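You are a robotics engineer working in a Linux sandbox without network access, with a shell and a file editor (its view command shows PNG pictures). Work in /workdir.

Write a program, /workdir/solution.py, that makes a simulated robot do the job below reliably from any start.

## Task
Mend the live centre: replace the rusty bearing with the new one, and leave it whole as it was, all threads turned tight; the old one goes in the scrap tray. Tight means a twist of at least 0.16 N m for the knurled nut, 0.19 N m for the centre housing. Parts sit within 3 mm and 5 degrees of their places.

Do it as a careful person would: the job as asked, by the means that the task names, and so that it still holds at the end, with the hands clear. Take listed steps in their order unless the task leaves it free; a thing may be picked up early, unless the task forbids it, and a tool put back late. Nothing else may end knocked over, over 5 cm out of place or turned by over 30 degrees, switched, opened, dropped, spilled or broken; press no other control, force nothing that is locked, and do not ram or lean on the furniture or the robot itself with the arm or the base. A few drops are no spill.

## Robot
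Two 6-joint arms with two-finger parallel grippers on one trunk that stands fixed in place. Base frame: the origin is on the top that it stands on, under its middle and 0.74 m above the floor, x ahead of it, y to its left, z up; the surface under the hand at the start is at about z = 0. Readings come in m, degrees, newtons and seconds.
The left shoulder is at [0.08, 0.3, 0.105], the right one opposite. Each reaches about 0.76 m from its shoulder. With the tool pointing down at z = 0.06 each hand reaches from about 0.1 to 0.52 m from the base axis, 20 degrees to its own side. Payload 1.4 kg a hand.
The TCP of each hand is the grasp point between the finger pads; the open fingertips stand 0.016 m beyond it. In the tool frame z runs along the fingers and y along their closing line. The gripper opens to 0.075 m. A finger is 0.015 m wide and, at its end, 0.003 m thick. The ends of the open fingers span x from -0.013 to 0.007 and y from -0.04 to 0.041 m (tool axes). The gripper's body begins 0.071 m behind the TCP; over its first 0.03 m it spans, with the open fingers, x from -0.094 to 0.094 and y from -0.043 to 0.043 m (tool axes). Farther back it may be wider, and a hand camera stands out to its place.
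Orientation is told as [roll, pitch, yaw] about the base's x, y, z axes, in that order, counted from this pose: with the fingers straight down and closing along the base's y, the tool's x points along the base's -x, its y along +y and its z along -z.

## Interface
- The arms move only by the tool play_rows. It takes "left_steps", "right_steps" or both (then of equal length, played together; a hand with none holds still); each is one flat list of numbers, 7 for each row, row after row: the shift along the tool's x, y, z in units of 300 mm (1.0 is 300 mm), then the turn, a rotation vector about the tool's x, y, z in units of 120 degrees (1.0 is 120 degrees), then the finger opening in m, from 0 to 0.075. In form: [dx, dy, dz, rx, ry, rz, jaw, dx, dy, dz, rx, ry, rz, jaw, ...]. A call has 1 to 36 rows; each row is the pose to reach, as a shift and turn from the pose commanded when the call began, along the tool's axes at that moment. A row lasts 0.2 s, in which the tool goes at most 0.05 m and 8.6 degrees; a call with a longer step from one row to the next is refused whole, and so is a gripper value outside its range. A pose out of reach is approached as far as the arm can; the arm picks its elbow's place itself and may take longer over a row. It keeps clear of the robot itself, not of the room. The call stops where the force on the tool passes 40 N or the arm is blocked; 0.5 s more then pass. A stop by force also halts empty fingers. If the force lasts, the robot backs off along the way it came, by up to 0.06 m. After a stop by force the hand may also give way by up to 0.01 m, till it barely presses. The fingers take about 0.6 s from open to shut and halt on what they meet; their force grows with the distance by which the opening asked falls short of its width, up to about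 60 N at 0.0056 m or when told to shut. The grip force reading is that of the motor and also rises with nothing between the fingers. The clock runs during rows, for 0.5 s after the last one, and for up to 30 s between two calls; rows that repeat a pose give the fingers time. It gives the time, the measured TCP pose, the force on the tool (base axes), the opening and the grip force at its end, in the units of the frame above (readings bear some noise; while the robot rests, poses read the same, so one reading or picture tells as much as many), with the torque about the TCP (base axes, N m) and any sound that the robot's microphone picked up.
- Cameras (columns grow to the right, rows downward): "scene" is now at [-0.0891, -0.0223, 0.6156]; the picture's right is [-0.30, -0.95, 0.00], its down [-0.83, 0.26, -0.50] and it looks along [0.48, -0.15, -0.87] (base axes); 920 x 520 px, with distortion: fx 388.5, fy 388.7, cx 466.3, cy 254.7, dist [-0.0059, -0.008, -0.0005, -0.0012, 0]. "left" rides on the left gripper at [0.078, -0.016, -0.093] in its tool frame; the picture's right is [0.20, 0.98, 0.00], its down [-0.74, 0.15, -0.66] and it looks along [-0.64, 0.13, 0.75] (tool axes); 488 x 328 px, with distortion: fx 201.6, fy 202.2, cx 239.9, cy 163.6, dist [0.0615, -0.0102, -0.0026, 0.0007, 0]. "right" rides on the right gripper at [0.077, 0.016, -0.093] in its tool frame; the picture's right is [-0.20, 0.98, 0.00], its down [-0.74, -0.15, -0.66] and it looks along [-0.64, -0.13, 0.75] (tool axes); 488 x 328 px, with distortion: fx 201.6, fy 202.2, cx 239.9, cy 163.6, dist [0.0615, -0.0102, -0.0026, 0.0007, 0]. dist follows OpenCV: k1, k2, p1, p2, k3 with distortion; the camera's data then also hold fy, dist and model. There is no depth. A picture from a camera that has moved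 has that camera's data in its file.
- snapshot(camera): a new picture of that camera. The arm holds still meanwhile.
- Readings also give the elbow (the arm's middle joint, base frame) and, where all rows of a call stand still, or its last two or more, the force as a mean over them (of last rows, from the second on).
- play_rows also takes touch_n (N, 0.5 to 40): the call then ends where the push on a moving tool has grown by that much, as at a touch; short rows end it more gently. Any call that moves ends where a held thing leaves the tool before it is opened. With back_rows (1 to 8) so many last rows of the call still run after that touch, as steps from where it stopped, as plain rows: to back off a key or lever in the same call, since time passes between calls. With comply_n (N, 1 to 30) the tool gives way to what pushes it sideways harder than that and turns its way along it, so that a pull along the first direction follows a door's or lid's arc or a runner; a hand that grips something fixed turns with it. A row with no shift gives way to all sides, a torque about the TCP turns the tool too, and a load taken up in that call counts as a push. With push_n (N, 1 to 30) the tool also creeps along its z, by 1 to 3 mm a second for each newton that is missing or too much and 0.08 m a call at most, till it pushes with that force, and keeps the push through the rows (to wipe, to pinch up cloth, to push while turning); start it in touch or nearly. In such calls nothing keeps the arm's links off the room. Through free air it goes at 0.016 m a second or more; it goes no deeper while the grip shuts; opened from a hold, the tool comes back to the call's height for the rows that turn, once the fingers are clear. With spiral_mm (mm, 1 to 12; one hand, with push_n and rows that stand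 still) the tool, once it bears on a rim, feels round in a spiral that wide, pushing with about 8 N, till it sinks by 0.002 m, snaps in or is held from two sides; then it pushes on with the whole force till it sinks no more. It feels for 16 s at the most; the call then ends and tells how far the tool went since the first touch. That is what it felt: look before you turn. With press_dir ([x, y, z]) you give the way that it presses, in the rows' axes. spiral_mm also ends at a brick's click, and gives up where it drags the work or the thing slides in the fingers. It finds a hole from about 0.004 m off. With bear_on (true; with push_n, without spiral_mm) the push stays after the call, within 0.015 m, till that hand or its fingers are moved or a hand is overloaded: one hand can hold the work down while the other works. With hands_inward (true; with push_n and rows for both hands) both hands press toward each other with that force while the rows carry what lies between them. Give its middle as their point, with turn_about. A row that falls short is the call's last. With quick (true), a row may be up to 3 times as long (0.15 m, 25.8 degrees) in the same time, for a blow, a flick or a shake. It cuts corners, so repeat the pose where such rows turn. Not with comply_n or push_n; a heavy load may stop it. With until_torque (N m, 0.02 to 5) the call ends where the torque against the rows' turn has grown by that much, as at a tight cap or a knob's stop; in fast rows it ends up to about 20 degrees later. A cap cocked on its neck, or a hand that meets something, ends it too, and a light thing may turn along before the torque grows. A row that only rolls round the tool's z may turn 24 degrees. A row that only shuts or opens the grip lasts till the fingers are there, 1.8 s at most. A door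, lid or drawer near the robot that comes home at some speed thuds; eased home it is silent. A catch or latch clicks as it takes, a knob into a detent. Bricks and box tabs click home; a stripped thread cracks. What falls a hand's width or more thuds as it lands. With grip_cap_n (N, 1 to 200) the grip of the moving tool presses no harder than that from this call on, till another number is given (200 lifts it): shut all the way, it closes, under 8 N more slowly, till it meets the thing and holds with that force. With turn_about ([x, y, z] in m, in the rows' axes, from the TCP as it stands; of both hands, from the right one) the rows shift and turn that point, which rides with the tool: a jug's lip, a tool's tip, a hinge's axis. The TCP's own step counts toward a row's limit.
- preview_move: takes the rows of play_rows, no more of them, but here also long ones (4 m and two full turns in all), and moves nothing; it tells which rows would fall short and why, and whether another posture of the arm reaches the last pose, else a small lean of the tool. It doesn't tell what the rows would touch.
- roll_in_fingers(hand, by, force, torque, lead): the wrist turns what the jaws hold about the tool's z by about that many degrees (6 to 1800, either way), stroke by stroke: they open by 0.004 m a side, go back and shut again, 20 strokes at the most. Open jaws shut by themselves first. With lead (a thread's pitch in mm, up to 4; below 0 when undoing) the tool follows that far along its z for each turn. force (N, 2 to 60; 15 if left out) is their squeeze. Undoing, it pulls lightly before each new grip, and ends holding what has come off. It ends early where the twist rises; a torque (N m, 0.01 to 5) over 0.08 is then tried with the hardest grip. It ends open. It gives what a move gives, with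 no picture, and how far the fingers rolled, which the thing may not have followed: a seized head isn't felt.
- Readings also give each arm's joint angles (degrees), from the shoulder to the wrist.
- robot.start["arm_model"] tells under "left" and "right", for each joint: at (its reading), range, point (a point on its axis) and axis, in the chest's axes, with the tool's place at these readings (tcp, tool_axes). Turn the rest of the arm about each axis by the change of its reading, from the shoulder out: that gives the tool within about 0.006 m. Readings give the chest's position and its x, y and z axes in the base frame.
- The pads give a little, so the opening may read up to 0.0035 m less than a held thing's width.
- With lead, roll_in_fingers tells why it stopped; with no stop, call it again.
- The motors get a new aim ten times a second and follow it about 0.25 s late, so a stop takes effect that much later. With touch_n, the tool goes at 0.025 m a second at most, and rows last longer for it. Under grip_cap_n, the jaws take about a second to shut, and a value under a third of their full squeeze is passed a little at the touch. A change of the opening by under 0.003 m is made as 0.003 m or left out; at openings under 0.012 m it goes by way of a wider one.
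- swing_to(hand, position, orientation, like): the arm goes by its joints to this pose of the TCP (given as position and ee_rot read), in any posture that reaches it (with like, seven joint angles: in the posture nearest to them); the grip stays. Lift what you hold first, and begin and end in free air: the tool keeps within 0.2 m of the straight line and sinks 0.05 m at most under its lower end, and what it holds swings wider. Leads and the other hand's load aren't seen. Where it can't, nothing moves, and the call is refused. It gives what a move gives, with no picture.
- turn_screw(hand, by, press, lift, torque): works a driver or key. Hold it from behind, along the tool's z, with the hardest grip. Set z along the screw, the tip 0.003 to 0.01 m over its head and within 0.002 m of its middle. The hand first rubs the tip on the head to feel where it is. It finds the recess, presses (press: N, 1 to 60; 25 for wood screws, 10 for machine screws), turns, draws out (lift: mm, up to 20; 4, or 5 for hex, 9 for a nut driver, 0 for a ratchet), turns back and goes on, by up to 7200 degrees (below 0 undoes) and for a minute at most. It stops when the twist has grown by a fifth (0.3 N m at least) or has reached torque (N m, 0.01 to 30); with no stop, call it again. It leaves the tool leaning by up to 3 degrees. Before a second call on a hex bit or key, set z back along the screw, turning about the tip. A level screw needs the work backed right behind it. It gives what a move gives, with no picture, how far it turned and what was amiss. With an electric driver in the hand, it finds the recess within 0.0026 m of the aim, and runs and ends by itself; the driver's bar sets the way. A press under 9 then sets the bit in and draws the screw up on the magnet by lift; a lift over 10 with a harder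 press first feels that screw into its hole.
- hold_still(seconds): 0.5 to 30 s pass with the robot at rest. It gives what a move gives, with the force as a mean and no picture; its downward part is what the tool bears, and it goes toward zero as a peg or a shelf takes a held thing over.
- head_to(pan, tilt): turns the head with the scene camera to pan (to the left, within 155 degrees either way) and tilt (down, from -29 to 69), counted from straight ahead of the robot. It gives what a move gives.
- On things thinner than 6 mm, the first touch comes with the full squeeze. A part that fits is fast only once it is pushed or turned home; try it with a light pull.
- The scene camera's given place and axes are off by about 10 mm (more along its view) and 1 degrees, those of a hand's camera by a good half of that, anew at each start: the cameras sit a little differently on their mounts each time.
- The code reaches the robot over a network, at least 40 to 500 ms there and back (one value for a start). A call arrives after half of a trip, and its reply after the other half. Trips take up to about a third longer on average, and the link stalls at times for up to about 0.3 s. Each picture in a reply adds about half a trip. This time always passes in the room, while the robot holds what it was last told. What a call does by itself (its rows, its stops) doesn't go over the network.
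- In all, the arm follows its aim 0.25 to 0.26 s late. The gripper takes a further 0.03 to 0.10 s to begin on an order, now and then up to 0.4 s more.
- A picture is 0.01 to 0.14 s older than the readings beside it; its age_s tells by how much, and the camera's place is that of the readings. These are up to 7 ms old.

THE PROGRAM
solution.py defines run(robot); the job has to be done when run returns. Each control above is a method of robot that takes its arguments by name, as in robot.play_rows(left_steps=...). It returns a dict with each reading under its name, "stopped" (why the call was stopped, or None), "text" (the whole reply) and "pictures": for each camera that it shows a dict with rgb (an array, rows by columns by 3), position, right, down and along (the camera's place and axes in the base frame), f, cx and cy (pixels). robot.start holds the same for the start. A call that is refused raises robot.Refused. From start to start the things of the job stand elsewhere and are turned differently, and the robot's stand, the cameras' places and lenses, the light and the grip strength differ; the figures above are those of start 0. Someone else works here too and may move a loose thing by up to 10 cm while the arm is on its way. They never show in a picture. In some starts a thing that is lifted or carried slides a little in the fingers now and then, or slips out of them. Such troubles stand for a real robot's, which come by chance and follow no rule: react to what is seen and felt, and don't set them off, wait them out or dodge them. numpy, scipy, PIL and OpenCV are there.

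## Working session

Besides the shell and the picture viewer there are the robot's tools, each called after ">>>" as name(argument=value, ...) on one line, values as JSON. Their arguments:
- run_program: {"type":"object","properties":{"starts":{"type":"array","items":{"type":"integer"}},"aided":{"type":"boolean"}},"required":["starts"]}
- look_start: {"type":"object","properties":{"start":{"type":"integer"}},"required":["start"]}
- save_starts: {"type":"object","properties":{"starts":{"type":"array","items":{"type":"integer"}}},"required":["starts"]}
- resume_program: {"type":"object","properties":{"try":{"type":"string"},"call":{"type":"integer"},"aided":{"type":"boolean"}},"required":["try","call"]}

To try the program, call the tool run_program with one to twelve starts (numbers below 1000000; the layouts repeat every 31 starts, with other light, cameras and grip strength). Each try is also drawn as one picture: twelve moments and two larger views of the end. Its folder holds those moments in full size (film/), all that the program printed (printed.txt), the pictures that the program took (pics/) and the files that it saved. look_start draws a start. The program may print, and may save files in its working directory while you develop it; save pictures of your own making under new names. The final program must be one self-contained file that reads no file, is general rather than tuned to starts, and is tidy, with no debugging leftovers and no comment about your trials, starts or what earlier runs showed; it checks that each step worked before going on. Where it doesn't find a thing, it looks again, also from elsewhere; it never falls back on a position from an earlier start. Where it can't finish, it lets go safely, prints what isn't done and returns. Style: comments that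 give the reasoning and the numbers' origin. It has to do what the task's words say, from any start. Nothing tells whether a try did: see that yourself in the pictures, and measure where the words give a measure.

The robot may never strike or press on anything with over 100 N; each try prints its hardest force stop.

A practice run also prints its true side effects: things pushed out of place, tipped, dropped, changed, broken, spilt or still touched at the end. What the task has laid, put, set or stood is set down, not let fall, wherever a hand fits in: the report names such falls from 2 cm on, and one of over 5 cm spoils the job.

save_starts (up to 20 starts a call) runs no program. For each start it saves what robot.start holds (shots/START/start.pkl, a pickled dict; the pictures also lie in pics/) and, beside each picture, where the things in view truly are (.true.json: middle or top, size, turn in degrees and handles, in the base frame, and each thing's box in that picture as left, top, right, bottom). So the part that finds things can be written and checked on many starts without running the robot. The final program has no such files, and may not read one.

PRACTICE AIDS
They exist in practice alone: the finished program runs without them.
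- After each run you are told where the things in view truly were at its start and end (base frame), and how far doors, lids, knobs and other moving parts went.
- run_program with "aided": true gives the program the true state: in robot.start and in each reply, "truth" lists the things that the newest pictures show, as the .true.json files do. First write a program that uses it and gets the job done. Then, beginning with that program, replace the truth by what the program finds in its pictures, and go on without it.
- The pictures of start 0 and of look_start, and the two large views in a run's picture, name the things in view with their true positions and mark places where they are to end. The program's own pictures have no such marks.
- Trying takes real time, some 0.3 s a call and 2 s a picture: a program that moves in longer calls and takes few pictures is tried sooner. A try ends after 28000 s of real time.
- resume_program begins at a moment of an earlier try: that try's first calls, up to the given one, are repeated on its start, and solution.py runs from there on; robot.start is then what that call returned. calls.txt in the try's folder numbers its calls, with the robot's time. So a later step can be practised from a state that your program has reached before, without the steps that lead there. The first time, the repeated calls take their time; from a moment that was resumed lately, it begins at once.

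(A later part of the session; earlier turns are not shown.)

```bash
cd /workdir; cat dev/src/e_things.py
```

```text
from d_vision import *


# ---------------------------------------------------------------- the things, as measured in pictures

PITCH = 0.0015                              # of both threads
SHOULDER, SHAFT_TOP = 0.114, 0.126          # between these heights the shaft is the nut's thinner thread
TIP = 0.016                                 # the fingertips stand this far beyond the TCP
TIP_HALF = 0.006                            # half their width
PLATE, PLATE_TOP = (0.045, 0.062), 0.010
CLAMP, CLAMP_TOP = (0.026, 0.032), 0.034
TRAY, TRAY_TOP, TRAY_FLOOR = (0.065, 0.050), 0.025, 0.004
LEAFLET, LEAFLET_TOP, LEAFLET_LEAN = (0.210, 0.0755), 0.265, 29.5     # a sheet that leans back over its foot
LEAFLET_HEEL = 0.042                        # the foot goes this much farther back
BORE = 0.008
BEVEL = 0.00015                             # a ring's rounded edges show so far inside its corners
RING_SLACK = (0.95, 0.3, 0.15)              # a flat top may mirror the dark hand or a lamp, so its lightness says little


@dataclass(eq=False)
class Part:
    """A ring of the stack.  Its frame is in the middle of its underside."""
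    name: str
    radius: float
    height: float
    seat: float                             # the height of its underside when it is in place
    tint: tuple                             # of the band halfway across its top
    band: tuple = None                      # a polished ring mirrors the table but for this band of its top
    drop: float = 0                         # the band's colour goes so far down the sides
    turns: float = 0                        # of its thread
    turned: float = 0                       # how many of them are undone
    mounted: bool = True                    # on the shaft
    spot: np.ndarray = None                 # where it was last seen: under its waist, as low as it reaches
    axis: np.ndarray = None                 # given where it does not stand upright on the bare table
    not_at: tuple = ()                      # where it seemed to be, and could not be had
    shift: np.ndarray = None                # how far off the axis it seemed to be when it was on it
    sure: bool = True                       # false after a fall, until the fingers have had it again
    weight, taper, reversible = 0.0, 0.0, True
    # How it may come to rest, as [height of its lowest point, level rotation vector]: flat on the
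    # table, the tray's floor, the plate or another ring; leaning; or on its edge.
    LIES = np.roll(np.vstack([np.outer([0, TRAY_FLOOR, PLATE_TOP, 0.02], UP), circle(np.pi / 2, 0, 12, 0, 165),
                              *(circle(np.radians(18 * k), 0, 2 + 4 * k) for k in (1, 2, 3, 4))]), 1, 1)

    @property
    def balls(self):
        return np.c_[circle(self.radius - 0.006, self.height / 2, 4), [0.007] * 4]

    @property
    def width(self):
        return 2 * self.radius

    @property
    def gape(self):                         # the opening for going round it
        return self.width + 0.018

    @property
    def waist(self):
        return self.height / 2

    def waist_height(self, axis):
        """Over its lowest point."""
        return self.radius * norm(axis[..., :2]) + self.waist * np.abs(axis[..., 2])

    def lying(self, values):
        """Its frames for [spot, level rotation vector]."""
        M = nudge(values @ np.eye(5, 6))
        M[..., :3, 3] += self.waist_height(M[..., :3, 2])[..., None] * UP - self.waist * M[..., :3, 2]
        return M

    def askew(self, yaw):
        """The share of its axis that lies along the closing line of a hand with this yaw."""
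        return np.abs(about(2, yaw)[..., 1] @ self.axis)

    def pick_up(self):
        self.spot, self.axis, self.not_at, self.mounted, self.sure = None, None, (), False, True

    def lose(self):
        self.spot, self.axis, self.not_at = None, None, (*self.not_at, self.spot)

    def fall_on_shaft(self):
        self.pick_up()
        self.mounted, self.turned, self.sure = True, self.turns, False

    def blocks(self, at):
        if self.axis is None:
            return self.upright_blocks(at)
        long = self.height / 2 * norm(self.axis[:2]) + self.radius * abs(self.axis[2])
        return [block(at + (self.height / 2 - self.waist) * self.axis, (long, self.radius), 0,
                      at[2] + 2 * self.waist_height(self.axis), atand(self.axis[1], self.axis[0]))]

    def upright_blocks(self, at):
        return [block(at, radius=self.radius, top=at[2] + self.height)]

    def tumbled_shape(self):
        """As it looks on any ground and from any side.  Spots inside its wall always show on it."""
        r, h = self.radius - BEVEL, self.height
        face = ([arc(self.band[1], h, 0, 330, 12, HUE), arc(self.band[0], h, 0, 315, 8, HUE, (-1, 0))] if self.band and not self.drop
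                else [arc(0.006 if self.turns else BORE - 0.0003, h, 0, 315, 8, ANY)])
        return Shape(lambda eye: np.vstack([arc(r, 0, -75, 75, 12, ANY), arc(r, h, 105, 255, 12, ANY), flanks(eye, r, 0, h, 5, ANY), *face]),
                     circle(np.mean(self.band), h, 12) if self.band else circle((r + BORE) / 2, h / 2, 12), self.tint, RING_SLACK, round=True)

    def shape(self, ground=TABLE, on_shaft=False):
        r, h = self.radius, self.height
        inner, outer = self.band or (BORE, r)
        far = 115 if on_shaft else 172      # the shaft hides the far side
        if self.band:
            edges = [arc(outer, h - self.drop, -75, 75, 12, HUE), arc(outer, h, 95, far, 6, HUE), arc(outer, h, -far, -95, 6, HUE)]
            if inner > BORE + 0.001 or not on_shaft:
                edges.append(arc(inner, h, -75, 75, 7, HUE, (-1, 0)))
            if not on_shaft:
                edges.append(arc(inner, h - self.drop, 110, 250, 6, HUE, (-1, 0)))
        else:
            edges = [arc(r - BEVEL, BEVEL, -80, 80, 14, ground), arc(r - BEVEL, h - BEVEL, -70, 70, 5, ANY),
                     arc(r - BEVEL, h - BEVEL, 95, far, 7, ground), arc(r - BEVEL, h - BEVEL, -far, -95, 7, ground)]
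        return Shape(lambda eye: np.vstack(edges), circle((inner + outer) / 2, h, 12, -far, far), self.tint, RING_SLACK, round=True)


class Housing(Part):
    weight, taper, width, gape = 7.5, 0.008, 0.0237, 0.06       # the width is the shank's, where it is held
    SHANK, BAND, BODY = 0.011, (0.051, 0.079), 0.093
    waist, reversible, LIES = np.mean(BAND), False, np.roll(circle(np.pi / 2, 0, 48), 1, 1)

    @property
    def balls(self):
        return np.array([[0, 0, z, self.radius + 0.003] for z in (0.02, 0.05, 0.08)])

    def upright_blocks(self, at):
        return [block(at, radius=self.radius, top=at[2] + self.BODY), block(at, radius=self.SHANK, top=at[2] + self.height)]

    def tumbled_shape(self):
        upright = self.shape()
        return Shape(lambda eye: np.vstack([upright.outline(eye), flanks(eye, self.radius, 0, self.BAND[0], 8, ANY), arc(self.radius, 0, -70, 70, 8, ANY)]),
                     upright.spots, self.tint, RING_SLACK, round=True)

    def shape(self, ground=TABLE, on_shaft=False):
        r, (low, high) = self.radius, self.BAND

        def outline(eye):
            return np.vstack([flanks(eye, r, low, high, 8, DARK), arc(r, low, -70, 70, 14, DARK, (0, -1)),
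                              arc(r, high, -70, 70, 14, DARK, (0, 1)), arc(self.SHANK, self.height, 0, 330, 12, ANY),
                              flanks(eye, self.SHANK, self.BODY + 0.01, self.height, 8, ANY)])
        spots = np.vstack([circle(r, z, 5, -60, 60) for z in (low + 0.007, high - 0.007)])
        return Shape(outline, spots, self.tint, round=True)


def parts():
    """The housing, the rings from the top down as the leaflet shows them, and the new bearing."""
    return [Housing("centre housing", 0.0235, 0.156, 0.046, (-1.0, -0.1, -0.03), turns=3.3),
            Part("knurled nut", 0.0147, 0.012, 0.115, (-0.8, -0.36, -0.09), turns=6.1),
            Part("green seal", 0.014, 0.008, 0.106, (-0.3, -0.47, 0.45)),
            Part("red bearing", 0.016, 0.009, 0.097, (-0.25, 0.38, -0.35), band=(0.0105, 0.0133)),
            Part("distance ring", 0.012, 0.008, 0.089, (-0.9, -0.3, -0.08)),
            Part("thrust race", 0.016, 0.012, 0.077, (-0.1, -0.3, -0.07), band=(0.0082, 0.0158), drop=0.0027),
            Part("brass spacer", 0.013, 0.014, 0.063, (-0.2, 0.8, 0.22)),
            Part("rusty bearing", 0.0175, 0.011, 0.052, (-0.8, 0.25, -0.1)),
            Part("new bearing", 0.0175, 0.011, 0.052, (-0.2, -0.82, -0.11), band=(0.0106, 0.0148), mounted=False)]


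def rummage(view, part, places):
    """The best match of a part that has come to rest anyhow, at one of these places."""
    shape, eye, turned_over = part.tumbled_shape(), view.frame[:3, 3], frame(part.height * UP, about(0, 180))

    def place(values):                      # a ring's two faces are alike, so the one that shows counts as its top
        M = inverse(view.frame) @ part.lying(values)
        return np.where((part.reversible & (facing_share(M) < 0))[..., None, None], M @ turned_over, M)

    def facing_share(M):
        return (-(M[..., :3, 2] * M[..., :3, 3]).sum(-1) - part.waist) / norm(M[..., :3, 3])

    def edge_on(M):                         # seen so, a ring is a box, and fits on any straight edge
        return part.reversible & (facing_share(M) < 0.3)

    # Every lie is tried on the rays to the 300 places where its colour stands out most.
    places = places[::1 if part.reversible else 5] + part.radius / 2 * UP
    like = likeness(view.layers[..., :3], shape.tint, shape.slack) * view.open * (1 - view.layers[..., 3])
    inner, outer = (view.sample(like, view.pixels(apply(inverse(view.frame), places)[:, None] + circle(k * part.radius, 0, 12))).mean(-1)
                    for k in (0.75, 1.7))
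    rays, lies = places[np.argsort(0.6 * outer - inner)[:300]] - eye, np.c_[np.zeros((len(part.LIES), 2)), part.LIES]
    heights = apply(part.lying(lies), part.waist * UP[None])[:, 0, 2]
    guesses = (lies + (eye + rays[:, None] * ((heights - eye[2]) / rays[:, 2:])[..., None]) @ np.diag([1, 1, 0, 0, 0])[:3]).reshape(-1, 5)
    placed = shape.facing(place(guesses))
    score = (contrast_score(view, shape, shape.outline(np.array([0.1, 0, 0.1])), placed, view.gap) + colour_score(view, shape, placed)
             - 0.15 * edge_on(placed) - 0.05 * guesses[:, 3:].any(1))
    matches = []
    for _ in range(6):
        best = guesses[score.argmax()]
        matches.append(match(view, shape, place, best, [0.002, 0.002, 0.004, 0.15, 0.15], view.gap, tries=400))
        matches[-1].outline -= 0.2 * edge_on(place(matches[-1].values))
        score[(norm(guesses[:, :2] - best[:2]) < 0.012) & (norm(guesses[:, 3:] - best[3:]) < 0.3)] = -9
    return max(matches, key=lambda m: 2 * m.merit + m.outline + m.contrast + m.colour)


def fixture_outline(eye):
    """The dark plate and the bright top of the clamp, where the live centre does not hide them."""
    column = [block((0, 0), radius=0.026, top=0.14), block((0, 0), radius=0.013, top=0.2)]
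    clamp = block((0, 0), CLAMP, 0.002, CLAMP_TOP + 0.001)
    return np.vstack([unhidden(box_outline(eye, PLATE, PLATE_TOP, 0, 16, TABLE), eye, column + [clamp]),
                      unhidden(box_outline(eye, CLAMP, CLAMP_TOP, CLAMP_TOP, 10, LIGHT), eye, column)])


def on_leaflet(across, up):
    """A point of the leaflet's front, whose frame has its y pointing away from the reader."""
    return stack(across * LEAFLET[0], (2 * up - 1) * LEAFLET[1], up * LEAFLET_TOP)


def leaflet_outline(eye):
    edges = [straight(on_leaflet(-1, 0), on_leaflet(1, 0), (0, -1, 0), 24, TABLE, 0.02)]
    for side in (-1, 1):                    # seen from beyond its end, a side stands before the foot
        kind = LIGHT if side * eye[0] > LEAFLET[0] else TABLE
        edges.append(straight(on_leaflet(side, 0), on_leaflet(side, 0.55), (side, 0, 0), 12, kind))
    return np.vstack(edges)


def feet_outline(eye):
    """The robot's two foot plates, without the stretches that the arms hide."""
    edges = box_outline(eye, FOOT, 0.002, 0.002, 20, TABLE)
    edges = edges[(edges[:, 1] > 0.05) | (edges[:, 0] < -0.03) & (edges[:, 1] < -0.04)]
    edges[:, :2] += (0.06, -0.3)
    return np.vstack([edges, edges * [1, -1, 1, 1, -1, 1, 1, -1, 1, 1]])


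def finger_points(opening, side, points):
    """Points of a finger, given in mm with y counted from its pad."""
    return (np.array(points) / 1000 + [0, opening / 2, 0]) * [1, side, 1]


def fingers_outline(opening):
    edges = []
    for side in (-1, 1):
        tip, pad, heel, back, knee, root = finger_points(opening, side, [
            (5.1, 2.8, 16), (5.1, 0, 16), (-7.7, 0, 16), (-42.8, 1.5, -25), (5.1, 7.6, -10.9), (5.1, 21.9, -45)])
        out = np.array([0, side, 0])
        edges += [straight(tip, knee, out, 10, DARK), straight(knee, root, out, 14, DARK), straight(tip, pad, UP, 3, DARK, 0.35),
                  straight(pad, heel, -out, 4, DARK, 0.25), straight(heel, back, -out, 14, DARK)]
    return np.vstack(edges)


FINGER_HULLS = ([(5, 3, 16), (5, 0, 16), (-8, 0, 16), (5, 7.6, -11), (-43, 1.5, -25), (5, 0, -25)],
                [(5, 7.6, -11), (5, 0, -11), (-43, 1.5, -25), (6, 30, -60), (6, 0, -60), (-60, 3, -60)],
                [(-70, -40, -60), (-70, 20, -60), (10, 20, -60), (10, -40, -60), (20, 20, -100), (20, -40, -100)])
FIXTURE = Shape(fixture_outline, lattice([-0.03, 0, 0.03], [-0.052, 0.052], [PLATE_TOP]) * [0.8, 0.9, 1], (-0.7, -0.37, -0.08))
SCRAP_TRAY = Shape(lambda eye: box_outline(eye, np.subtract(TRAY, 0.0015), TRAY_TOP, 0.002, 10, TABLE),
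                   lattice([-0.048, 0, 0.048], [-0.034, 0, 0.034], [0.015]), (-0.3, 0.85, -0.15), (0.5, 0.35, 0.15))
LEAFLET_FRONT = Shape(leaflet_outline, on_leaflet(*lattice(np.linspace(-0.93, 0.93, 8), [0.03, 0.3, 0.65]).T), (0.35, -0.2, -0.05), (0.35, 0.13, 0.08))
```

```bash
cd /workdir; cat dev/src/f_bench.py
```

```text
from e_things import *


# ---------------------------------------------------------------- the bench: where things are

TIPS_POINT = np.array([-0.001, 0, TIP])     # between the fingertips, in the tool frame
TCP = np.zeros(3)
TILTS = (0, -10, 10, -20, 20, -30, 30, -34, 40, 46)     # beyond these the gripper's body meets the table
# The merit that a match needs: as a rule; where any lie is allowed, which makes chance fits likelier;
# and to rule out that a fallen part leans on something.
SURE, SURE_TUMBLED, SURE_FLAT = 0.5, 0.62, 0.8


class Bench:
    """Knows what stands where, looks for things, and takes the arms past them."""

    def __init__(self, robot):
        self.robot = robot
        self.arms = [Arm(robot, side) for side in ("left", "right")]
        self.parts = parts()
        self.housing, self.nut, *self.rings, self.rusty, self.new = self.parts
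        self.fixture = self.tray = self.leaflet = None      # [x, y, z, yaw]
        self.arm = self.helper = self.free = self.wall = None
        self.stowed = set()

    # -- obstacles and ways

    def other(self, arm):
        return self.arms[arm is self.arms[0]]

    @property
    def sheet(self):
        return block(self.leaflet, LEAFLET, 0, LEAFLET_TOP, self.leaflet[3], LEAFLET_LEAN)

    @property
    def clamp(self):
        return block(self.fixture, CLAMP, 0, CLAMP_TOP, self.fixture[3])

    def blocks(self, arm, without=()):
        other = self.other(arm)
        found = [*MAST, *(block(a.base, FOOT, 0, FOOT_TOP) for a in self.arms),
                 block(other.base - [0.06, 0], (0.06, 0), 0.065 + arm.berth, 0.7),                 # the folded arm
                 block(other.base + [0.1, 0], (0.12, 0), 0.09, 0.7, bottom=0.35), self.clamp, self.sheet, self.wall]
        if "plate" not in without:
            found.append(block(self.fixture, PLATE, 0, PLATE_TOP, self.fixture[3]))
        if self.tray is not None and "tray" not in without:
            found += [block(self.tray[:3] + (TRAY[k % 2] - 0.003) * out, (0, TRAY[1 - k % 2] - 0.003), 0.003, TRAY_TOP, self.tray[3] + 90 * k)
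                      for k, out in enumerate(circle(1, 0, 4, self.tray[3]))]      # its four walls
        if "shaft" not in without:
            found += [block(self.fixture, radius=0.022, top=0.052), block(self.fixture, radius=BORE, top=SHAFT_TOP)]
        for part in self.parts:
            at = self.place_of(part)
            if at is not None and part not in without and not (part.mounted and "shaft" in without):
                found += part.blocks(at)
        return found

    def place_of(self, part):
        if any(arm.held is part for arm in self.arms):
            return None
        return self.on_axis(part.seat + part.turned * PITCH) if part.mounted else part.spot

    def on_axis(self, z):
        return np.r_[self.fixture[:2], z]

    def seeming_axis(self, part, z):
        """Where a held part seems to be when it is on the axis; a ring goes by the last three that were gauged."""
        gauged = [part] if part is self.housing else [*self.rings, self.new]
        return self.on_axis(z) + np.median([p.shift for p in gauged if p.shift is not None][:3] or [TCP], 0)

    def least_tilt(self):
        """Over the shaft joint 4 may run out; a ring that is to stay level there is held with this tilt."""
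        arm = self.arm
        upright = np.r_[self.on_axis(SHAFT_TOP + 0.027), arm.bearing_to(self.fixture), 0]
        return max(pose_of(arm.placed(arm.joints(upright), arm.error))[4], 0)

    def stance(self, arm, points, in_tool, without=(), **options):
        yaw, tilt, room = stances(arm, np.array(points), in_tool, self.blocks(arm, without), **options)
        say(f"  stance yaw_rel {wrap(yaw-arm.bearing_to(np.array(points[0]))):.0f} tilt {tilt:.0f} room {room*1000:.0f}")  #DEV
        if room < -0.003 - arm.berth:       # the balls stand out so far beyond the true hand
            raise Trouble("the hand has no room there")
        return yaw, tilt

    def go(self, arm, pose, **options):
        """Takes one arm to a pose, once the other is out of its way."""
        self.stow(self.other(arm))
        self.stowed.discard(arm)
        arm.at_shaft = False
        self.travel(arm, pose, **options)

    def travel(self, arm, pose, **options):
        heavy = arm.held is self.housing    # it would swing in the fingers if it were tipped or hurried
        poses = route(arm, pose, self.blocks(arm), 0.6 if heavy else 1.0, heavy)
        for leg in np.split(poses, [-5] if heavy and len(poses) > 8 else []):   # a halt to feel if it has slid
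            done = arm.follow(leg, **options)
            self.check_hold(arm)
            if not done and norm(arm.pose[:3] - leg[-1, :3]) > 0.015:
                raise Trouble("the arm was stopped on its way")

    def check_hold(self, arm):
        if arm.held and not arm.has(arm.held, slid=True):
            raise Trouble(f"the {arm.held.name} slipped out")
        if arm.held is self.housing and abs(arm.opening - arm.pinch) > 0.0009:  # 1 cm along its taper
            raise Trouble("it slid in the fingers")

    def stow(self, *arms):
        """Folds arms up and back, over their own feet and out of the head camera's view."""
        for arm in (a for a in arms if a not in self.stowed):
            # Never turned outward: there it would hide the table, or meet a wall.
            inward = -np.sign(arm.base[1])
            bearing = inward * np.clip(inward * arm.bearing_to(arm.pose), 0, 15)
            self.travel(arm, np.r_[arm.base + 0.22 * about(2, bearing)[:2, 0], 0.41, bearing, 65], jaw=min(arm.jaw, 0.04), rest=1)
            self.stowed.add(arm)

    # -- pictures

    def snap(self, camera):
        return View(self.robot.snapshot(camera=camera)["pictures"][camera])

    def head_view(self, view):
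        """The robot's own feet show how the head camera truly sits."""
        view.learn_table(np.vstack([circle(r, 0, 25, -110, 110) for r in (0.07, 0.085, 0.1)]))     # round the mast
        for arm in self.arms:
            for centre, radius in zip(*body(arm, arm.q)):
                view.hide(apply(inverse(view.frame), centre + 0.7 * radius * lattice(*[[-1, 1]] * 3)))
        told = view.frame
        feet = match(view, Shape(feet_outline), lambda x: inverse(told @ nudge(x)), np.zeros(6),
                     [0.008, 0.008, 0.014, 0.014, 0.014, 0.014], gap=4, tries=2500)
        say("  feet", feet)  #DEV
        if feet.merit > SURE:
            view.frame = told @ nudge(feet.values)
        keep_view(view, "head")  #DEV
        return view

    def head_look(self, pan=0):
        self.robot.head_to(pan=pan, tilt=62)
        return self.head_view(self.snap("scene"))

    def survey(self):
        """A head picture of the whole table."""
        self.stow(*self.arms)
        return self.head_look()

    def look(self, arm):
        view = self.snap(arm.side)
        # The joints may have crept since the last reply; the picture tells where they stood.
        arm.take_in(arm.chain.joints(view.frame @ inverse(arm.told_camera)))
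        view.frame, to_camera = arm.tool @ arm.camera, inverse(arm.camera)
        for side in (-1, 1):
            for hull in FINGER_HULLS:
                view.hide(apply(to_camera, finger_points(arm.opening, side, hull)))
        spots = self.free[self.in_sight(view, self.free, [block(a.base, FOOT, 0, 0.14) for a in self.arms])]
        view.learn_table(spots[norm(spots - view.frame[:3, 3]).argsort()], arm.table)
        arm.table = view.table
        keep_view(view, arm.side)  #DEV
        return view

    def in_sight(self, view, places, others):
        """Which places of the table are not behind the mast, the leaflet, the clamp or these other blocks."""
        rays = np.linspace(places + 0.008 * UP, view.frame[:3, 3], 20)[:-4]
        return distances(rays, [*MAST, self.sheet, self.clamp, *others]).min((0, 2)) > 0

    def hide_held(self, arm, view):
        if arm.held:
            corners = np.vstack([circle(arm.held.radius + 0.001, z, 12) for z in (-0.001, arm.held.height + 0.001)])
            view.hide(apply(inverse(arm.camera) @ arm.grasp, corners))

    def find_camera(self, arm, view):
        """The fingers' outline shows how the hand camera truly sits on the gripper."""
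        edges = fingers_outline(arm.opening)
        fingers = match(view, Shape(lambda eye: edges), lambda x: inverse(arm.told_camera @ nudge(x)), np.zeros(6),
                        [0.004, 0.004, 0.008, 0.008, 0.008, 0.008], gap=4, tries=3000)
        say("  fingers", arm.side, fingers)  #DEV
        if fingers.outline >= arm.camera_share:
            arm.camera, arm.camera_share = arm.told_camera @ nudge(fingers.values), fingers.outline

    def sight_fixture(self, arm):
        """Looks, and corrects the arm's joint offsets by where the fixture shows."""
        view = self.look(arm)
        clear = view.open.copy()
        self.hide_held(arm, view)
        fixture = frame(self.fixture[:3], about(2, self.fixture[3]))
        for widen in (1, 5):
            doubt = arm.doubt + np.diag((widen * arm.DRIFT) ** 2)
            seen = match(view, FIXTURE, lambda e: inverse(arm.placed(arm.q, e) @ arm.camera) @ fixture, arm.steady, doubt,
                         gap=4, tries=500 if arm.calibrated and widen == 1 else 3000)
            if seen.merit > SURE and seen.outline > 0.7:
                before = arm.pose  #DEV
                arm.learn(seen.values, doubt, seen.doubt)
                say("  fixture", str(seen)[:26], arm.error * ([1] * 6 + [1e3] * 3 + [1, 1]), "shift", (arm.pose - before) * [1e3, 1e3, 1e3, 1, 1])  #DEV
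                view.frame, view.open = arm.tool @ arm.camera, clear
                return view
            say("  fixture NOT SEEN", seen)  #DEV
        raise Trouble("the fixture does not show in the hand camera")

    def fit_held(self, arm, view, guess, doubt, tries=1200):
        """The held part's frame in the tool's, and the share of its outline that bears this out."""
        seen = match(view, arm.held.shape(ANY), lambda x: inverse(arm.camera) @ guess @ nudge(x), np.zeros(6), doubt, tries=tries)
        say("  held", arm.held.name, seen, tint_of(view, arm.held.shape(ANY), inverse(arm.camera) @ guess @ nudge(seen.values)))  #DEV
        return guess @ nudge(seen.values), seen.outline     # its colour says little in the hand's shadow

    def sight_taken(self, arm, height_doubt):
        """The camera looks down at 40 degrees, so it cannot tell ahead from up.  While the ring still
        lies on the table its height is known, and a picture tells where it sits across the pads."""
        grasp, share = self.fit_held(arm, self.look(arm), arm.taken, [0.0025, 0.0005, height_doubt, 0.005, 0.005, 0.001])
        if share > 0.6:
            arm.grasp = arm.taken = grasp
        say("  taken", arm.grasp[:3, 3] * 1000)  #DEV

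    def sight_held(self, arm, view):
        """Measures how far the held part has slid down; the housing may also have swung between the pads."""
        heavy = arm.held is self.housing
        grasp, share = self.fit_held(arm, view, arm.taken, [0.003, 0.0005, 0.002, 0.005, 0.07, 0.001] if heavy else
                                     [0.0004, 0.0003, 0.003, 0.005, 0.01, 0.001])
        if heavy and (share < 0.8 or abs(arm.opening - arm.pinch) > 0.0009):
            wider = self.fit_held(arm, view, arm.grasp, [0.012, 0.001, 0.02, 0.01, 0.15, 0.001], 6000)
            if wider[1] > max(share + 0.1, 0.65):
                grasp, share = wider
                arm.taken = grasp
        if share > 0.65:
            arm.grasp = grasp
        arm.pinch = arm.opening
        say("  grasp", arm.grasp[:3, 3] * 1000, "level at", round(level_tilt(arm), 1))  #DEV
        check_held(arm)  #DEV

    def gauge(self, arm):
        """Half a pixel at the plate is millimetres at the shaft's top.  A held ring that is round the
        shaft is known to be on its axis, so it shows how far the camera is out up there."""
        arm.line(arm.pose)
        self.sight_fixture(arm)
        arm.held.shift = arm.held_at - self.on_axis(arm.held_at[2])
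        say("  gauged", arm.held.name, arm.held.shift * 1000)  #DEV
        check_held(arm)  #DEV

    def sight_mounted(self, part, view):
        """How far from its expected place a part on the shaft shows; None if it does not show there."""
        at, shape = self.place_of(part), part.shape(ANY, on_shaft=True)
        seen = match(view, shape, standing(view), [*at, 0], [0.0015, 0.0015, 0.002, 1], tries=1000)
        say("  mounted", part.name, seen, "off", (seen.values[:3] - at) * 1000, tint_of(view, shape, standing(view)(seen.values)))  #DEV
        return seen.values[:3] - at if seen.merit > 0.6 and norm(seen.values[:2] - at[:2]) < 0.004 else None

    # -- finding things

    def map_table(self):
        for arm in self.arms:
            view = View(self.robot.start["pictures"][arm.side])
            arm.told_camera, arm.table = inverse(arm.chain.forward(arm.q)) @ view.frame, np.median(view.tints, (0, 1))
            self.find_camera(arm, view)
        # The hands start close to the leaflet, so it is found before they move.
        if not (self.spy_work(self.head_view(View(self.robot.start["pictures"]["scene"])))
                or any(self.spy_work(self.head_look(pan)) for pan in (0, 25, -25, 50, -50))):
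            raise Trouble("the live centre or its leaflet is not to be seen")
        # The plate lies square to the wall, which is somewhere behind the leaflet and both hands.
        out = about(2, self.fixture[3])[:, 0]
        out = out * np.sign(out @ (self.leaflet[:3] - self.fixture[:3]))
        corners = apply(frame(self.leaflet[:3], about(2, self.leaflet[3])), stack([-LEAFLET[0], LEAFLET[0]], LEAFLET[1] + LEAFLET_HEEL, 0))
        depth = max((corners @ out).max(), *((body(arm, arm.q)[0] @ out).max() + 0.06 for arm in self.arms))
        self.wall = block(out * (depth + 0.5), (0.5, 2), 0, 2, self.fixture[3])
        self.arm, self.helper = sorted(self.arms, key=lambda arm: norm(arm.base - self.fixture[:2]))
        view = self.survey()
        self.spy_work(view)
        # Parts are put only where 45 mm round about is bare table.
        spots = lattice(np.arange(-0.15, 0.5, 0.015), np.arange(-0.75, 0.75, 0.015), [0])
        around = np.vstack([circle(r, 0, 12) for r in (0.01, 0.028, 0.045)])
        self.free = spots[view.sample(view.layers[..., 3], view.project(spots[:, None] + around)).min(1) > 0.55]
        self.spy_tray(view)
        self.spy(self.new, view)

    def spy_work(self, view):
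        """Finds the fixture and the leaflet, anywhere in front of the robot."""
        places = lattice(np.arange(-0.15, 0.55, 0.008), np.arange(-0.7, 0.7, 0.008), [0], np.arange(0, 180, 15))
        fixture = sweep(view, FIXTURE, places, [0.004, 0.004, 0.001, 5], gap=2.5)
        places = lattice(np.arange(0.15, 0.65, 0.012), np.arange(-0.5, 0.5, 0.025), [0], np.arange(-170, 11, 4))
        leaflet = sweep(view, LEAFLET_FRONT, places, [0.012, 0.02, 0.001, 3], gap=3.5)
        say("  fixture", fixture, "\n  leaflet", leaflet)  #DEV
        if min(fixture.merit, leaflet.merit) > SURE:
            self.fixture, self.leaflet = fixture.values * [1, 1, 0, 1], leaflet.values * [1, 1, 0, 1]
        return min(fixture.merit, leaflet.merit) > SURE

    def spy_tray(self, view):
        places = lattice(np.arange(-0.1, 0.65, 0.012), np.arange(-0.75, 0.75, 0.012), [0], np.arange(0, 180, 15))
        seen = sweep(view, SCRAP_TRAY, places, [0.008, 0.008, 0.004, 7], gap=4)
        say("  tray", seen)  #DEV
        if seen.colour > 0.55 and seen.outline > 0.4:
            self.tray = seen.values
            return True
        return False

    def spy(self, part, view):
        """Searches all that a picture shows of the table, but for the other parts' places and false alarms."""
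        places = lattice(np.arange(-0.2, 0.6, 0.0035), np.arange(-0.8, 0.8, 0.0035), [0])
        places = places[view.shows(view.project(places + min(part.waist, part.radius) * UP))]
        alarms = [spot for spot in part.not_at if (norm(np.subtract(part.not_at, spot)) < 0.02).sum() > 1]      # once may be chance
        for spot in alarms + [other.spot for other in self.parts if other is not part and other.spot is not None]:
            places = places[norm(places[:, :2] - spot[:2]) > 0.016]
        if not len(places):
            return False
        seen = sweep(view, part.shape(), places @ np.eye(3, 4), [0.003, 0.003, 0.001, 1], view.gap)
        say("  spy", part.name, seen, tint_of(view, part.shape(), standing(view)(seen.values)))  #DEV
        if not stands_flat(part, seen) and self.spy_tumbled(part, view, places, max(SURE_TUMBLED, seen.merit + 0.1)):
            return True
        if seen.merit > SURE:
            part.spot, part.axis = seen.values[:3], None
        return seen.merit > SURE

    def spy_tumbled(self, part, view, places, least):
        """Looks for a part in any lie, at those places that are on the table and near enough to make it out."""
        eye = view.frame[:3, 3]
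        places = places[(norm(places - eye) < 2 * eye[2] + 0.1) & (KDTree(np.r_[self.free, [self.fixture[:3]]]).query(places)[0] < 0.09)]
        others = [b for other in self.parts if other is not part and self.place_of(other) is not None for b in other.blocks(self.place_of(other))]
        places = places[self.in_sight(view, places, [self.wall, *others, *(block(arm.base, FOOT, 0, 0.01) for arm in self.arms)])]
        if len(places) < 10:
            return False
        seen = rummage(view, part, places)
        axis = part.lying(seen.values)[:3, 2]
        say("  rummage", part.name, seen, "lean", round(np.degrees(np.arccos(abs(axis[2])))))  #DEV
        if seen.merit > least:
            part.spot, part.sure = np.r_[seen.values[:2], max(seen.values[2], 0)], False
            part.axis = None if abs(axis[2]) > cosd(15) and part.spot[2] < 0.003 else axis     # the fit is good to so much
        return seen.merit > least

    def watch(self):
        """Someone may move the housing, the one loose thing that is tall enough to be in the arm's way."""
        part = self.housing
        if part.spot is not None and part.axis is None:
            view = self.head_look()
            if view.shows(view.project(part.spot + circle(part.radius, np.mean(part.BAND), 8))).all():
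                seen = match(view, part.shape(), standing(view), [*part.spot[:2], 0, 0], [0.007, 0.007, 0.002, 1], gap=2)
                say("  watch", seen)  #DEV
                if seen.merit < SURE:
                    self.spy(part, view)

    def is_bare(self, arm, view, spot):
        """Whether the table is empty for 35 mm round a spot, as far as it shows past the held part."""
        self.hide_held(arm, view)
        pixels = view.project(spot + np.vstack([circle(r, 0, int(r * 1500)) for r in np.arange(0.005, 0.036, 0.005)]))
        table = view.sample(view.layers[..., 3], pixels)[view.shows(pixels)]
        say("  bare", len(table), [int((table < t).sum()) for t in (0.02, 0.05, 0.1, 0.2, 0.3, 0.5)])  #DEV
        return (table < 0.05).sum() < 6     # even half a ring covers more of the 207 points

    def search(self, spy, name, near, height=0.16):
        """Looks with the hand from here, with the head, and with the hand from all over the table."""
        print(f"Looking for the {name}.")
        for arm in self.arms:
            if arm not in self.stowed and spy(self.look(arm)):
                return
        if spy(self.survey()):
            return
        posts = lattice(np.arange(-0.08, 0.4, 0.14), np.arange(-0.63, 0.7, 0.14), [height])
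        posts = posts[norm(posts[:, None, :2] - self.free[:, :2]).min(1) < 0.07]
        posts = np.c_[posts, stances(self.arm, posts[:, None], TCP, self.blocks(self.arm), give=40)]
        posts = posts[posts[:, 5] > 0.015]
        for post in posts[norm(posts[:, :2] - near[:2]).argsort()][:10]:
            with suppress(Trouble):
                self.go(self.arm, post[:5], rest=1)
                if spy(self.look(self.arm)):
                    return
        raise Trouble(f"the {name} is not to be found")

    # -- choosing places

    def free_spots(self, arms, apart):
        """Bare spots within reach, and how far each is from where the arms work with ease."""
        spots = self.free
        for arm in arms:
            spots = spots[np.abs(norm(spots[:, :2] - arm.base) - 0.28) < 0.13]
            spots = spots[distances(spots + 0.001 * UP, self.blocks(arm)).min(1) > apart]
        return spots, sum(np.maximum(np.abs(norm(spots[:, :2] - arm.base) - 0.29) - 0.08, 0)
                          + 0.003 * np.maximum(np.abs(arm.bearing_to(spots)) - 80, 0) for arm in arms)

    def ring_spots(self, arms, count=1):
        """The handiest free spots: near the fixture, with room to put a ring and take it again."""
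        spots, strain = self.free_spots(arms, 0.045)
        cost = norm(spots - self.fixture[:3]) + 3 * strain
        spots, cost = spots[cost.argsort()][:200], np.sort(cost)[:200]
        room = AMPLE
        for arm in arms:
            yaw, _, spare = stances(arm, spots[:, None] + np.outer([0.002, 0.04], UP), TIPS_POINT, self.blocks(arm), yaws=np.arange(-60, 61, 30)).T
            room, cost = np.minimum(room, spare), cost + 0.0007 * np.abs(yaw - arm.bearing_to(spots))
        cost += 8 * (AMPLE - room)
        chosen = []
        for k in cost.argsort():
            if len(chosen) < count and room[k] > 0.005 and all(norm(spots[k] - c) > 0.06 for c in chosen):
                chosen.append(spots[k])
        if not chosen:
            raise Trouble("there is no free place on the table")
        return chosen

    def housing_spot(self, arm, tilt):
        """The housing topples at a touch, so it goes where the arm will keep farthest from it."""
        held, arm.held = arm.held, None
        ends = self.ring_spots([arm], 7) + [p[:3] for p in (self.tray, self.new.spot) if p is not None]
        ways = np.linspace(self.on_axis(0.16), np.array(ends) + 0.02 * UP, 6)
        poses = stack(*np.moveaxis(ways, -1, 0), arm.bearing_to(ways), 0).reshape(-1, 5)
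        swing = stack(*self.on_axis(0.13), arm.bearing_to(self.fixture) + np.linspace(-120, 120, 12), 0)
        centres, radii = body(arm, arm.chain.joints(tool_frame(np.r_[poses, swing])))
        arm.held = held
        spots, strain = self.free_spots([arm], 0.07)
        spare = np.array([(distances(centres, self.housing.blocks(spot)).min(-1) - radii).min(-1) for spot in spots]).clip(max=0.07)
        room = stances(arm, spots[:, None] + np.outer([0, 0.06, 0.07], UP), arm.grasp[:3, 3], self.blocks(arm), tilts=(tilt,),
                       yaws=np.arange(-40, 41, 20), tilted=[0, 0, -20])[:, 2]
        score = 3 * room.clip(max=0.02) + spare.min(1) + 2 * spare.mean(1) - 0.04 * norm(spots - self.fixture[:3]) - 0.3 * strain
        if not len(spots) or room[score.argmax()] < 0:
            raise Trouble("there is no free place for the housing")
        say("  housing spot", spots[score.argmax()], room[score.argmax()], spare[score.argmax()].min())  #DEV
        return spots[score.argmax()]


def stands_flat(part, seen):
    return seen.merit > (SURE if part.sure else SURE_FLAT)


def level_tilt(arm):
    """The tilt of the tool at which the held part is level."""
    return float(atand(-arm.grasp[0, 2], -arm.grasp[2, 2]))
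```

```bash
cd /workdir; sed -n 1,330p dev/src/g_job.py
```

```text
from f_bench import *


# ---------------------------------------------------------------- the job

RING_GRIP, HARD_GRIP = 35, 200              # N; 200 lifts the cap
HOUSING_TILT = 35                           # only tilted so far can the hand lift it over the nut
SHANK_HOLD = 0.119                          # the TCP over the housing's rim, when carrying it
SHANK_END = 0.138                           # and when standing it up
TIGHT = 0.26                                # N m: a third more than the 0.19 that is asked
# A stop comes late, so the grip is set to slip before a thread could strip.  The pads' friction
# is about 0.38, so a grip of F slips at a twist of 0.38 F times the part's width.
SLIP_TWIST = 0.40


class Job(Bench):

    def __init__(self, robot):
        super().__init__(robot)
        self.steps = [*((part, self.park) for part in (self.housing, self.nut, *self.rings)), (self.rusty, self.scrap),
                      *((part, self.mount) for part in (self.new, *self.rings[::-1], self.nut, self.housing))]

    def mend(self):
        self.map_table()
        self.calibrate(self.arm)
        while self.steps:
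            self.carry(*self.steps[0])
            del self.steps[0]
        self.stow(*self.arms)

    def calibrate(self, arm):
        """The first look at the fixture is from beside it, as the hand may still be 2 cm off."""
        foot, ahead = self.on_axis(PLATE_TOP), np.array([-0.065, 0, 0.175])
        for yaws in (np.arange(-90, 91, 10), np.arange(30, 111, 10), np.arange(-110, -29, 10)):
            try:
                self.go(arm, placing(foot, ahead, *self.stance(arm, [foot], ahead, tilts=(10, 0, 20, 30), yaws=yaws, give=15)), rest=1)
                if arm.camera_share < 0.85:     # the fingers stood before something dark at the start
                    self.find_camera(arm, self.snap(arm.side))
                return self.sight_fixture(arm)
            except Trouble as trouble:
                print(f"Looking again: {trouble}.")
        raise Trouble("the hand camera does not find the fixture")

    def carry(self, part, put):
        """Takes a part from wherever it is and puts it; after any mishap it starts from what it finds."""
        mishap = False
        self.watch()
        for _ in range(30):
            say(f"=== {part.name}: {put.__name__}")  #DEV
            for arm in self.arms:
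                arm.span = arm.SPAN if part.spot is None else part.gape
            try:
                if mishap:
                    mishap = False
                    self.recover()
                    self.watch()
                arm = self.scrapper() if put == self.scrap else self.arm
                if put == self.mount and part.mounted and part.sure:
                    return self.tighten(part) if part.turns else None
                if arm.held is part:
                    put(arm, part)
                    if put != self.mount:
                        return
                elif self.other(arm).held is part:
                    self.park(self.other(arm), part, arm)
                elif part.mounted:
                    self.take_off(part)
                elif part.spot is None:
                    self.find(part)
                elif part is self.housing and part.axis is None:
                    self.take_up_housing(arm, part)
                else:
                    self.take_up(arm, part)
            except (Trouble, self.robot.Refused) as trouble:
                print(f"{part.name.capitalize()}: {trouble}; trying again.")
                mishap = True
                if isinstance(trouble, Missed) or part.spot is not None:    # missed twice, it is not on the shaft
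                    part.mounted, part.sure = part.mounted and part.sure, False
        raise Trouble(f"the {part.name} would not go where it belongs")

    def reaches(self, arm, point, without, tilts=TILTS[:5]):
        """The room that the hand has at this point of the table; as a rule, a nearly upright hand."""
        points = point[..., None, :] + np.outer([0.002, 0.04], UP)
        return stances(arm, points, TIPS_POINT, self.blocks(arm, without), tilts=tilts)[..., 2]

    def scrapper(self):
        if self.tray is None:
            return self.arm
        return max((self.arm, self.helper), key=lambda arm: min(self.reaches(arm, self.tray[:3] + 0.07 * UP, ["tray"]), 0.02))

    def recover(self):
        """Takes stock after a mishap, and draws the hands up and out of the work."""
        for arm in (a for a in self.arms if a not in self.stowed):
            arm.whim = RANDOM.uniform(-35, 35)      # the next try is not to be the same as this one
            part = arm.held
            over_shaft = arm.at_shaft if part else norm(arm.pose[:2] - self.fixture[:2]) < 0.025
            if part and not arm.has(part, slid=True):
                arm.held, part.sure = None, False
                if over_shaft:
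                    part.fall_on_shaft()
            elif part:
                self.sight_held(arm, self.look(arm))
                if over_shaft and arm.held_at[2] < SHAFT_TOP + 0.008:   # not clear of it: back down it goes
                    self.slide_down(arm, part, arm.pose)
                    arm.held = None
                    part.fall_on_shaft()
            if arm.held:
                rise = 0 if over_shaft else 0.04 - arm.held_at[2]
            else:
                housing = self.place_of(self.housing)
                round_housing = housing is not None and norm(arm.pose[:2] - housing[:2]) < 0.04
                arm.grip(max(arm.jaw, 0.055 if over_shaft or round_housing else 0 if arm.jaw else min(arm.opening + 0.012, 0.075)), load=0)
                rise = (0.19 if housing is None else housing[2] + 0.19 if round_housing else 0.16 if over_shaft else 0.06) - arm.pose[2]
            if rise > 0.003:
                arm.line(moved(arm.pose, rise * UP), rest=1)

    # -- on the table

    def take_up(self, wanted, part):
        """Goes for a loose part with the wanted arm, or with the other if that gets at it much better."""
        def access(arm):
            upright, anyhow = (self.reaches(arm, part.spot, [part, "plate"], tilts) - 0.006 * (arm is not wanted) for tilts in (TILTS[:5], TILTS))
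            return max(min(upright, 0.008), min(anyhow, 0.004))

        arm = max((wanted, self.other(wanted)), key=access)
        if not arm.calibrated:
            with suppress(Trouble):         # the look at the part makes up for most of the arm's error
                self.calibrate(arm)
        if part is self.housing:
            self.stand_up(arm, part)
        elif part.axis is not None:
            self.lay_flat(arm, part)
        else:
            self.take_up_ring(arm, part)

    def take_up_ring(self, arm, part):
        tilts = np.add(TILTS, self.least_tilt() if arm is self.arm else 0)
        yaw, tilt, room = stances(arm, part.spot + np.outer([0.002, 0.03], UP), TIPS_POINT, self.blocks(arm, [part]), tilts, face=UP)
        say(f"  stance yaw_rel {wrap(yaw-arm.bearing_to(part.spot)):.0f} tilt {tilt:.0f} room {room*1000:.0f}")  #DEV
        if room < 0.005:                    # about what the hand may be off
            return self.draw_out(arm, part)
        if not self.look_from(arm, part, placing(part.spot + 0.03 * UP, TIPS_POINT, yaw, tilt)):
            return
        # The fingertips go down onto the table, so that they take the ring by its whole height.
        corner = TIP_HALF * abs(sind(tilt))
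        low = placing(part.spot + corner * UP, TIPS_POINT, yaw, tilt)
        arm.settle(moved(low, 0.008 * UP), within=0.0025)
        if arm.touch_down(low) > 0.007:
            raise Trouble("a finger came down on something")
        touched = arm.aim is not None       # else the robot stopped it short
        table = apply(arm.tool, TIPS_POINT[None])[0, 2] - 0.002 - corner
        self.take(arm, part, np.r_[part.spot[:2], table] if touched else part.spot)
        self.sight_taken(arm, 0.0004 if touched else 0.002)
        arm.line(moved(arm.pose, 0.03 * UP))
        self.check_hold(arm)

    def look_from(self, arm, part, pose):
        """Goes over a loose part with the fingers ready for it; tells whether it lies as was thought."""
        self.go(arm, pose, jaw=arm.span, rest=1)
        return self.sight_loose(arm, part)

    def sight_loose(self, arm, part):
        """Finds a part under the hand; tells whether it is near enough to take from here."""
        view, spot, axis = self.look(arm), part.spot, part.axis
        seen = match(view, part.shape(), standing(view), [*spot[:2], 0, 0], [0.007, 0.007, 0.0015, 1], gap=3, tries=1000)
        say("  loose", part.name, seen, "off", (seen.values[:3] - spot) * 1000, tint_of(view, part.shape(), standing(view)(seen.values)))  #DEV
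        if stands_flat(part, seen):
            part.spot, part.axis = seen.values[:3], None
        elif not (axis is not None and self.spy_tumbled(part, view, spot + lattice(*[np.linspace(-0.015, 0.015, 11)] * 2, [-spot[2]]), SURE)
                  or self.spy(part, view)):
            part.lose()
            return False
        return norm(part.spot[:2] - spot[:2]) < 0.012 and (part.axis is None) == (axis is None)

    def find(self, part):
        """Searches the table for a part; if it is not there, it may have fallen onto the shaft."""
        try:
            self.search(lambda view: self.spy(part, view), part.name, self.arm.pose, 0.25 if part is self.housing else 0.16)
        except Trouble:
            part.fall_on_shaft()
            raise

    def draw_out(self, arm, part):
        """Hooks a corner of the shut fingertips into a ring that lies too close to something, and draws it clear."""
        shifts, arm.span = circle(0.04, 0, 12), 0.0
        ways = part.spot + shifts[:, None] * np.array([[0.2], [0.5], [1]]) + 0.001 * UP
        room = distances(ways, self.blocks(arm, [part])).min(-1)
        shift = shifts[np.argmax(room[:, -1] + 2 * room.min(1) + self.reaches(arm, part.spot + shifts, [part]).clip(max=0.015))]
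        face = UP if part.axis is None else part.axis
        bore = (part.waist_height(face) + part.waist - 0.003) * UP
        # The lower corner is the hook.  The camera sees past it when the fingers are drawn back along their length.
        hooks = [TIPS_POINT + [side * TIP_HALF, 0, 0] + np.outer([0, 0, 1], [0.004, 0, 0.032]) for side in (-1, 1)]
        (yaw, tilt, room), hook = max(((stances(arm, part.spot + bore + np.outer([0, 1, 0], shift), hook, self.blocks(arm, [part]),
                                                side * np.array([30, 22, 38]), face=face), hook) for side, hook in zip((-1, 1), hooks)), key=lambda way: way[0][2])
        say(f"  hook yaw_rel {wrap(yaw-arm.bearing_to(part.spot)):.0f} tilt {tilt:.0f} room {room*1000:.0f}")  #DEV
        if room < -arm.berth:
            part.lose()
            raise Trouble("the hand has no room to get at it")
        if self.look_from(arm, part, placing(part.spot + bore, hook[2], yaw, tilt)):
            low = placing(part.spot + bore, hook[0], yaw, tilt)
            arm.settle(moved(low, 0.008 * UP))
            arm.touch_down(low, 0.01)
            arm.line(moved(arm.pose, shift - 0.002 * UP), step=0.01)
            arm.line(moved(arm.pose, 0.03 * UP))
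            part.spot, part.axis = (part.spot + shift) * [1, 1, 0], None

    def yaws_across(self, arm, part, point):
        """The yaws, counted from the arm's line to that point, at which the fingers close square to a part's axis."""
        yaws = np.arange(-115, 116, 5)
        return yaws[part.askew(arm.bearing_to(point) + yaws) < 0.13]

    def lay_flat(self, arm, part):
        """Takes a ring that leans or stands on its edge across its level diameter, and puts it where it falls flat."""
        def tips(over):
            return part.spot + (max(part.waist_height(part.axis) - 0.006, 0.003) + over) * UP

        # Taken with a tilt, it can be turned farther toward level.
        yaw, tilt, room = stances(arm, np.array([tips(0), tips(0.04)]), TIPS_POINT, self.blocks(arm, [part, "plate"]), (-15, *TILTS),
                                  self.yaws_across(arm, part, part.spot), face=part.axis)
        say(f"  lay flat yaw_rel {wrap(yaw-arm.bearing_to(part.spot)):.0f} tilt {tilt:.0f} room {room*1000:.0f}")  #DEV
        if room < 0.002:
            return self.draw_out(arm, part)
        if self.look_from(arm, part, placing(tips(0.04), TIPS_POINT, yaw, tilt)) and part.askew(yaw) < 0.35:
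            arm.settle(placing(tips(0.02), TIPS_POINT, yaw, tilt), 0.003)
            arm.settle(placing(tips(0), TIPS_POINT, yaw, tilt))
            lean = atand(-about(2, yaw)[:, 0] @ part.axis, part.axis[2])
            R = about(2, yaw) @ about(1, (tilt - lean + 84) % 180 - 84 - tilt)     # either face may count as its top
            self.take(arm, part, part.spot + part.waist_height(part.axis) * UP - part.waist * R[:, 2], R)
            arm.line(moved(arm.pose, 0.04 * UP))
            self.check_hold(arm)
            self.park(arm, part)
            part.sure = False

    def stand_up(self, arm, part):
        """Lifts the lying housing by the end of its shank, so lightly held that it swings upright between the pads."""
        def shank(z):
            return (part.spot + (SHANK_END - part.waist) * part.axis) * [1, 1, 0] + z * UP

        way = [shank(part.radius), shank(SHANK_END + 0.05)]
        yaw, tilt = self.stance(arm, way, TCP, [part], tilts=TILTS[:7], yaws=self.yaws_across(arm, part, way[0]), give=12)
        if self.look_from(arm, part, np.r_[part.spot + 0.17 * UP, yaw, tilt]) and part.askew(yaw) < 0.25:
            arm.line(np.r_[shank(0.07), yaw, tilt])
            arm.settle(np.r_[shank(part.radius), yaw, tilt])
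            arm.grip(0.0, grip_cap_n=30)
            if abs(arm.opening - 2 * part.SHANK) > 0.004:
                raise Missed("the fingers are not round its shank")
            stands = np.r_[shank(SHANK_END), yaw, tilt]
            arm.line(moved(stands, 0.015 * UP), step=0.01, load=part.weight, rest=3)    # hanging free, it comes plumb
            arm.line(moved(stands, 0.004 * UP), step=0.004, load=0, rest=2)
            part.spot, part.axis, part.sure = stands[:3] * [1, 1, 0], None, False
            arm.grip(part.gape)
            arm.line(moved(arm.pose, 0.055 * UP))

    def take_up_housing(self, arm, part):
        way = part.spot + np.outer([SHANK_HOLD, SHANK_HOLD + 0.06, part.height + 0.035], UP)
        yaw, tilt = self.stance(arm, way, TCP, [part], tilts=(HOUSING_TILT,), tilted=[0, 0, -20], give=10)
        if not self.look_from(arm, part, placing(way[2], TCP, yaw, tilt - 20)):     # less tilted, the camera sees all of it
            return
        part.sure = True
        for _ in range(2):
            arm.settle(placing(part.spot + SHANK_HOLD * UP, TCP, yaw, tilt))
            if not self.sight_loose(arm, part):
                raise Trouble("it is not between the fingers")
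            if norm(arm.pose[:2] - part.spot[:2]) < 0.0025:
                break
        self.take(arm, part, part.spot)
        arm.line(moved(arm.pose, 0.04 * UP), step=0.012, load=part.weight, rest=1)
        self.check_hold(arm)

    def take(self, arm, part, at, R=None):
        """Shuts the fingers on a part that stands at that place, or leans there with these axes."""
        arm.shut_on(part, HARD_GRIP if part is self.housing else RING_GRIP)
        arm.grasp = inverse(arm.tool) @ frame(at, about(2, arm.pose[3]) if R is None else R)
        arm.grasp[1, 3] = 0                 # the fingers centre it
        arm.held, arm.taken, arm.pinch, arm.at_shaft = part, arm.grasp, arm.opening, part.mounted
        part.pick_up()

    def park(self, arm, part, taker=None):
        """Puts a part on the table, where the taker (if it is the other arm) can get at it too."""
        for _ in range(4):
            if part is self.housing:
                spot, tilts = self.housing_spot(arm, level_tilt(arm)), (level_tilt(arm),)
            else:
                spot, tilts = self.ring_spots({arm, taker or arm})[0], (level_tilt(arm), *TILTS)
            yaw, tilt = self.stance(arm, spot + np.outer([0.002, 0.06], UP), arm.grasp[:3, 3], tilts=tilts)
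            self.go(arm, placing(spot + 0.06 * UP, arm.grasp[:3, 3], yaw, tilt), rest=1)
            view = self.look(arm)
            self.sight_held(arm, view)
            if part is self.housing:
                tilt = level_tilt(arm)
                break
            if self.is_bare(arm, view, spot):
                break
            self.free = self.free[norm(self.free - spot) > 0.04]        # something has been put there
        self.set_down(arm, part, spot, yaw, tilt)

    def scrap(self, arm, part):
        for _ in range(4):
            if self.tray is None:
                self.search(self.spy_tray, "scrap tray", self.fixture)
            floor = self.tray[:3] + TRAY_FLOOR * UP
            yaw, tilt = self.stance(arm, floor + np.outer([0.005, 0.11], UP), arm.grasp[:3, 3], ["tray"], tilts=(level_tilt(arm), *TILTS))
            self.go(arm, placing(floor + 0.11 * UP, arm.grasp[:3, 3], yaw, tilt), rest=1)
            expected, view = self.tray, self.look(arm)
            if not self.spy_tray(view):
                self.search(self.spy_tray, "scrap tray", expected)
            elif norm(self.tray[:2] - expected[:2]) < 0.02:
                return self.set_down(arm, part, self.tray[:3] + TRAY_FLOOR * UP, yaw, tilt)
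        raise Trouble("the tray is not where it seemed to be")

    def set_down(self, arm, part, spot, yaw, tilt):
        askew = part.radius * abs(sind(tilt - level_tilt(arm)))
        low = placing(spot + askew * UP, arm.grasp[:3, 3], yaw, tilt)
        arm.line(moved(low, 0.014 * UP), rest=1)
        if part is self.housing:
            # Pushed down, it would tip with the soft wrist; so the arm only ceases to bear it.  That lowers it by 8 mm.
            arm.line(moved(low, 0.006 * UP), step=0.004, rest=1)
            say("  before unloading", (arm.pose - low)[:3] * 1000)  #DEV
            arm.line(moved(low, 0.004 * UP), load=0, rest=2)
            over = arm.pose[2] - low[2]
            say("  unloaded", (arm.pose - low)[:3] * 1000)  #DEV
        else:
            over = arm.touch_down(low, 0.022)
        self.check_hold(arm)
        if over > (0.014 if part in (self.rusty, self.housing) else 0.009):     # their heights are less well known
            self.free = self.free[norm(self.free - spot) > 0.04]
            arm.line(moved(arm.pose, 0.03 * UP), load=part.weight)
            raise Trouble("it came down on something")
        part.spot = arm.held_at - askew * UP
        if part is self.rusty:              # fingers that open on the tray's floor would drag it
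```

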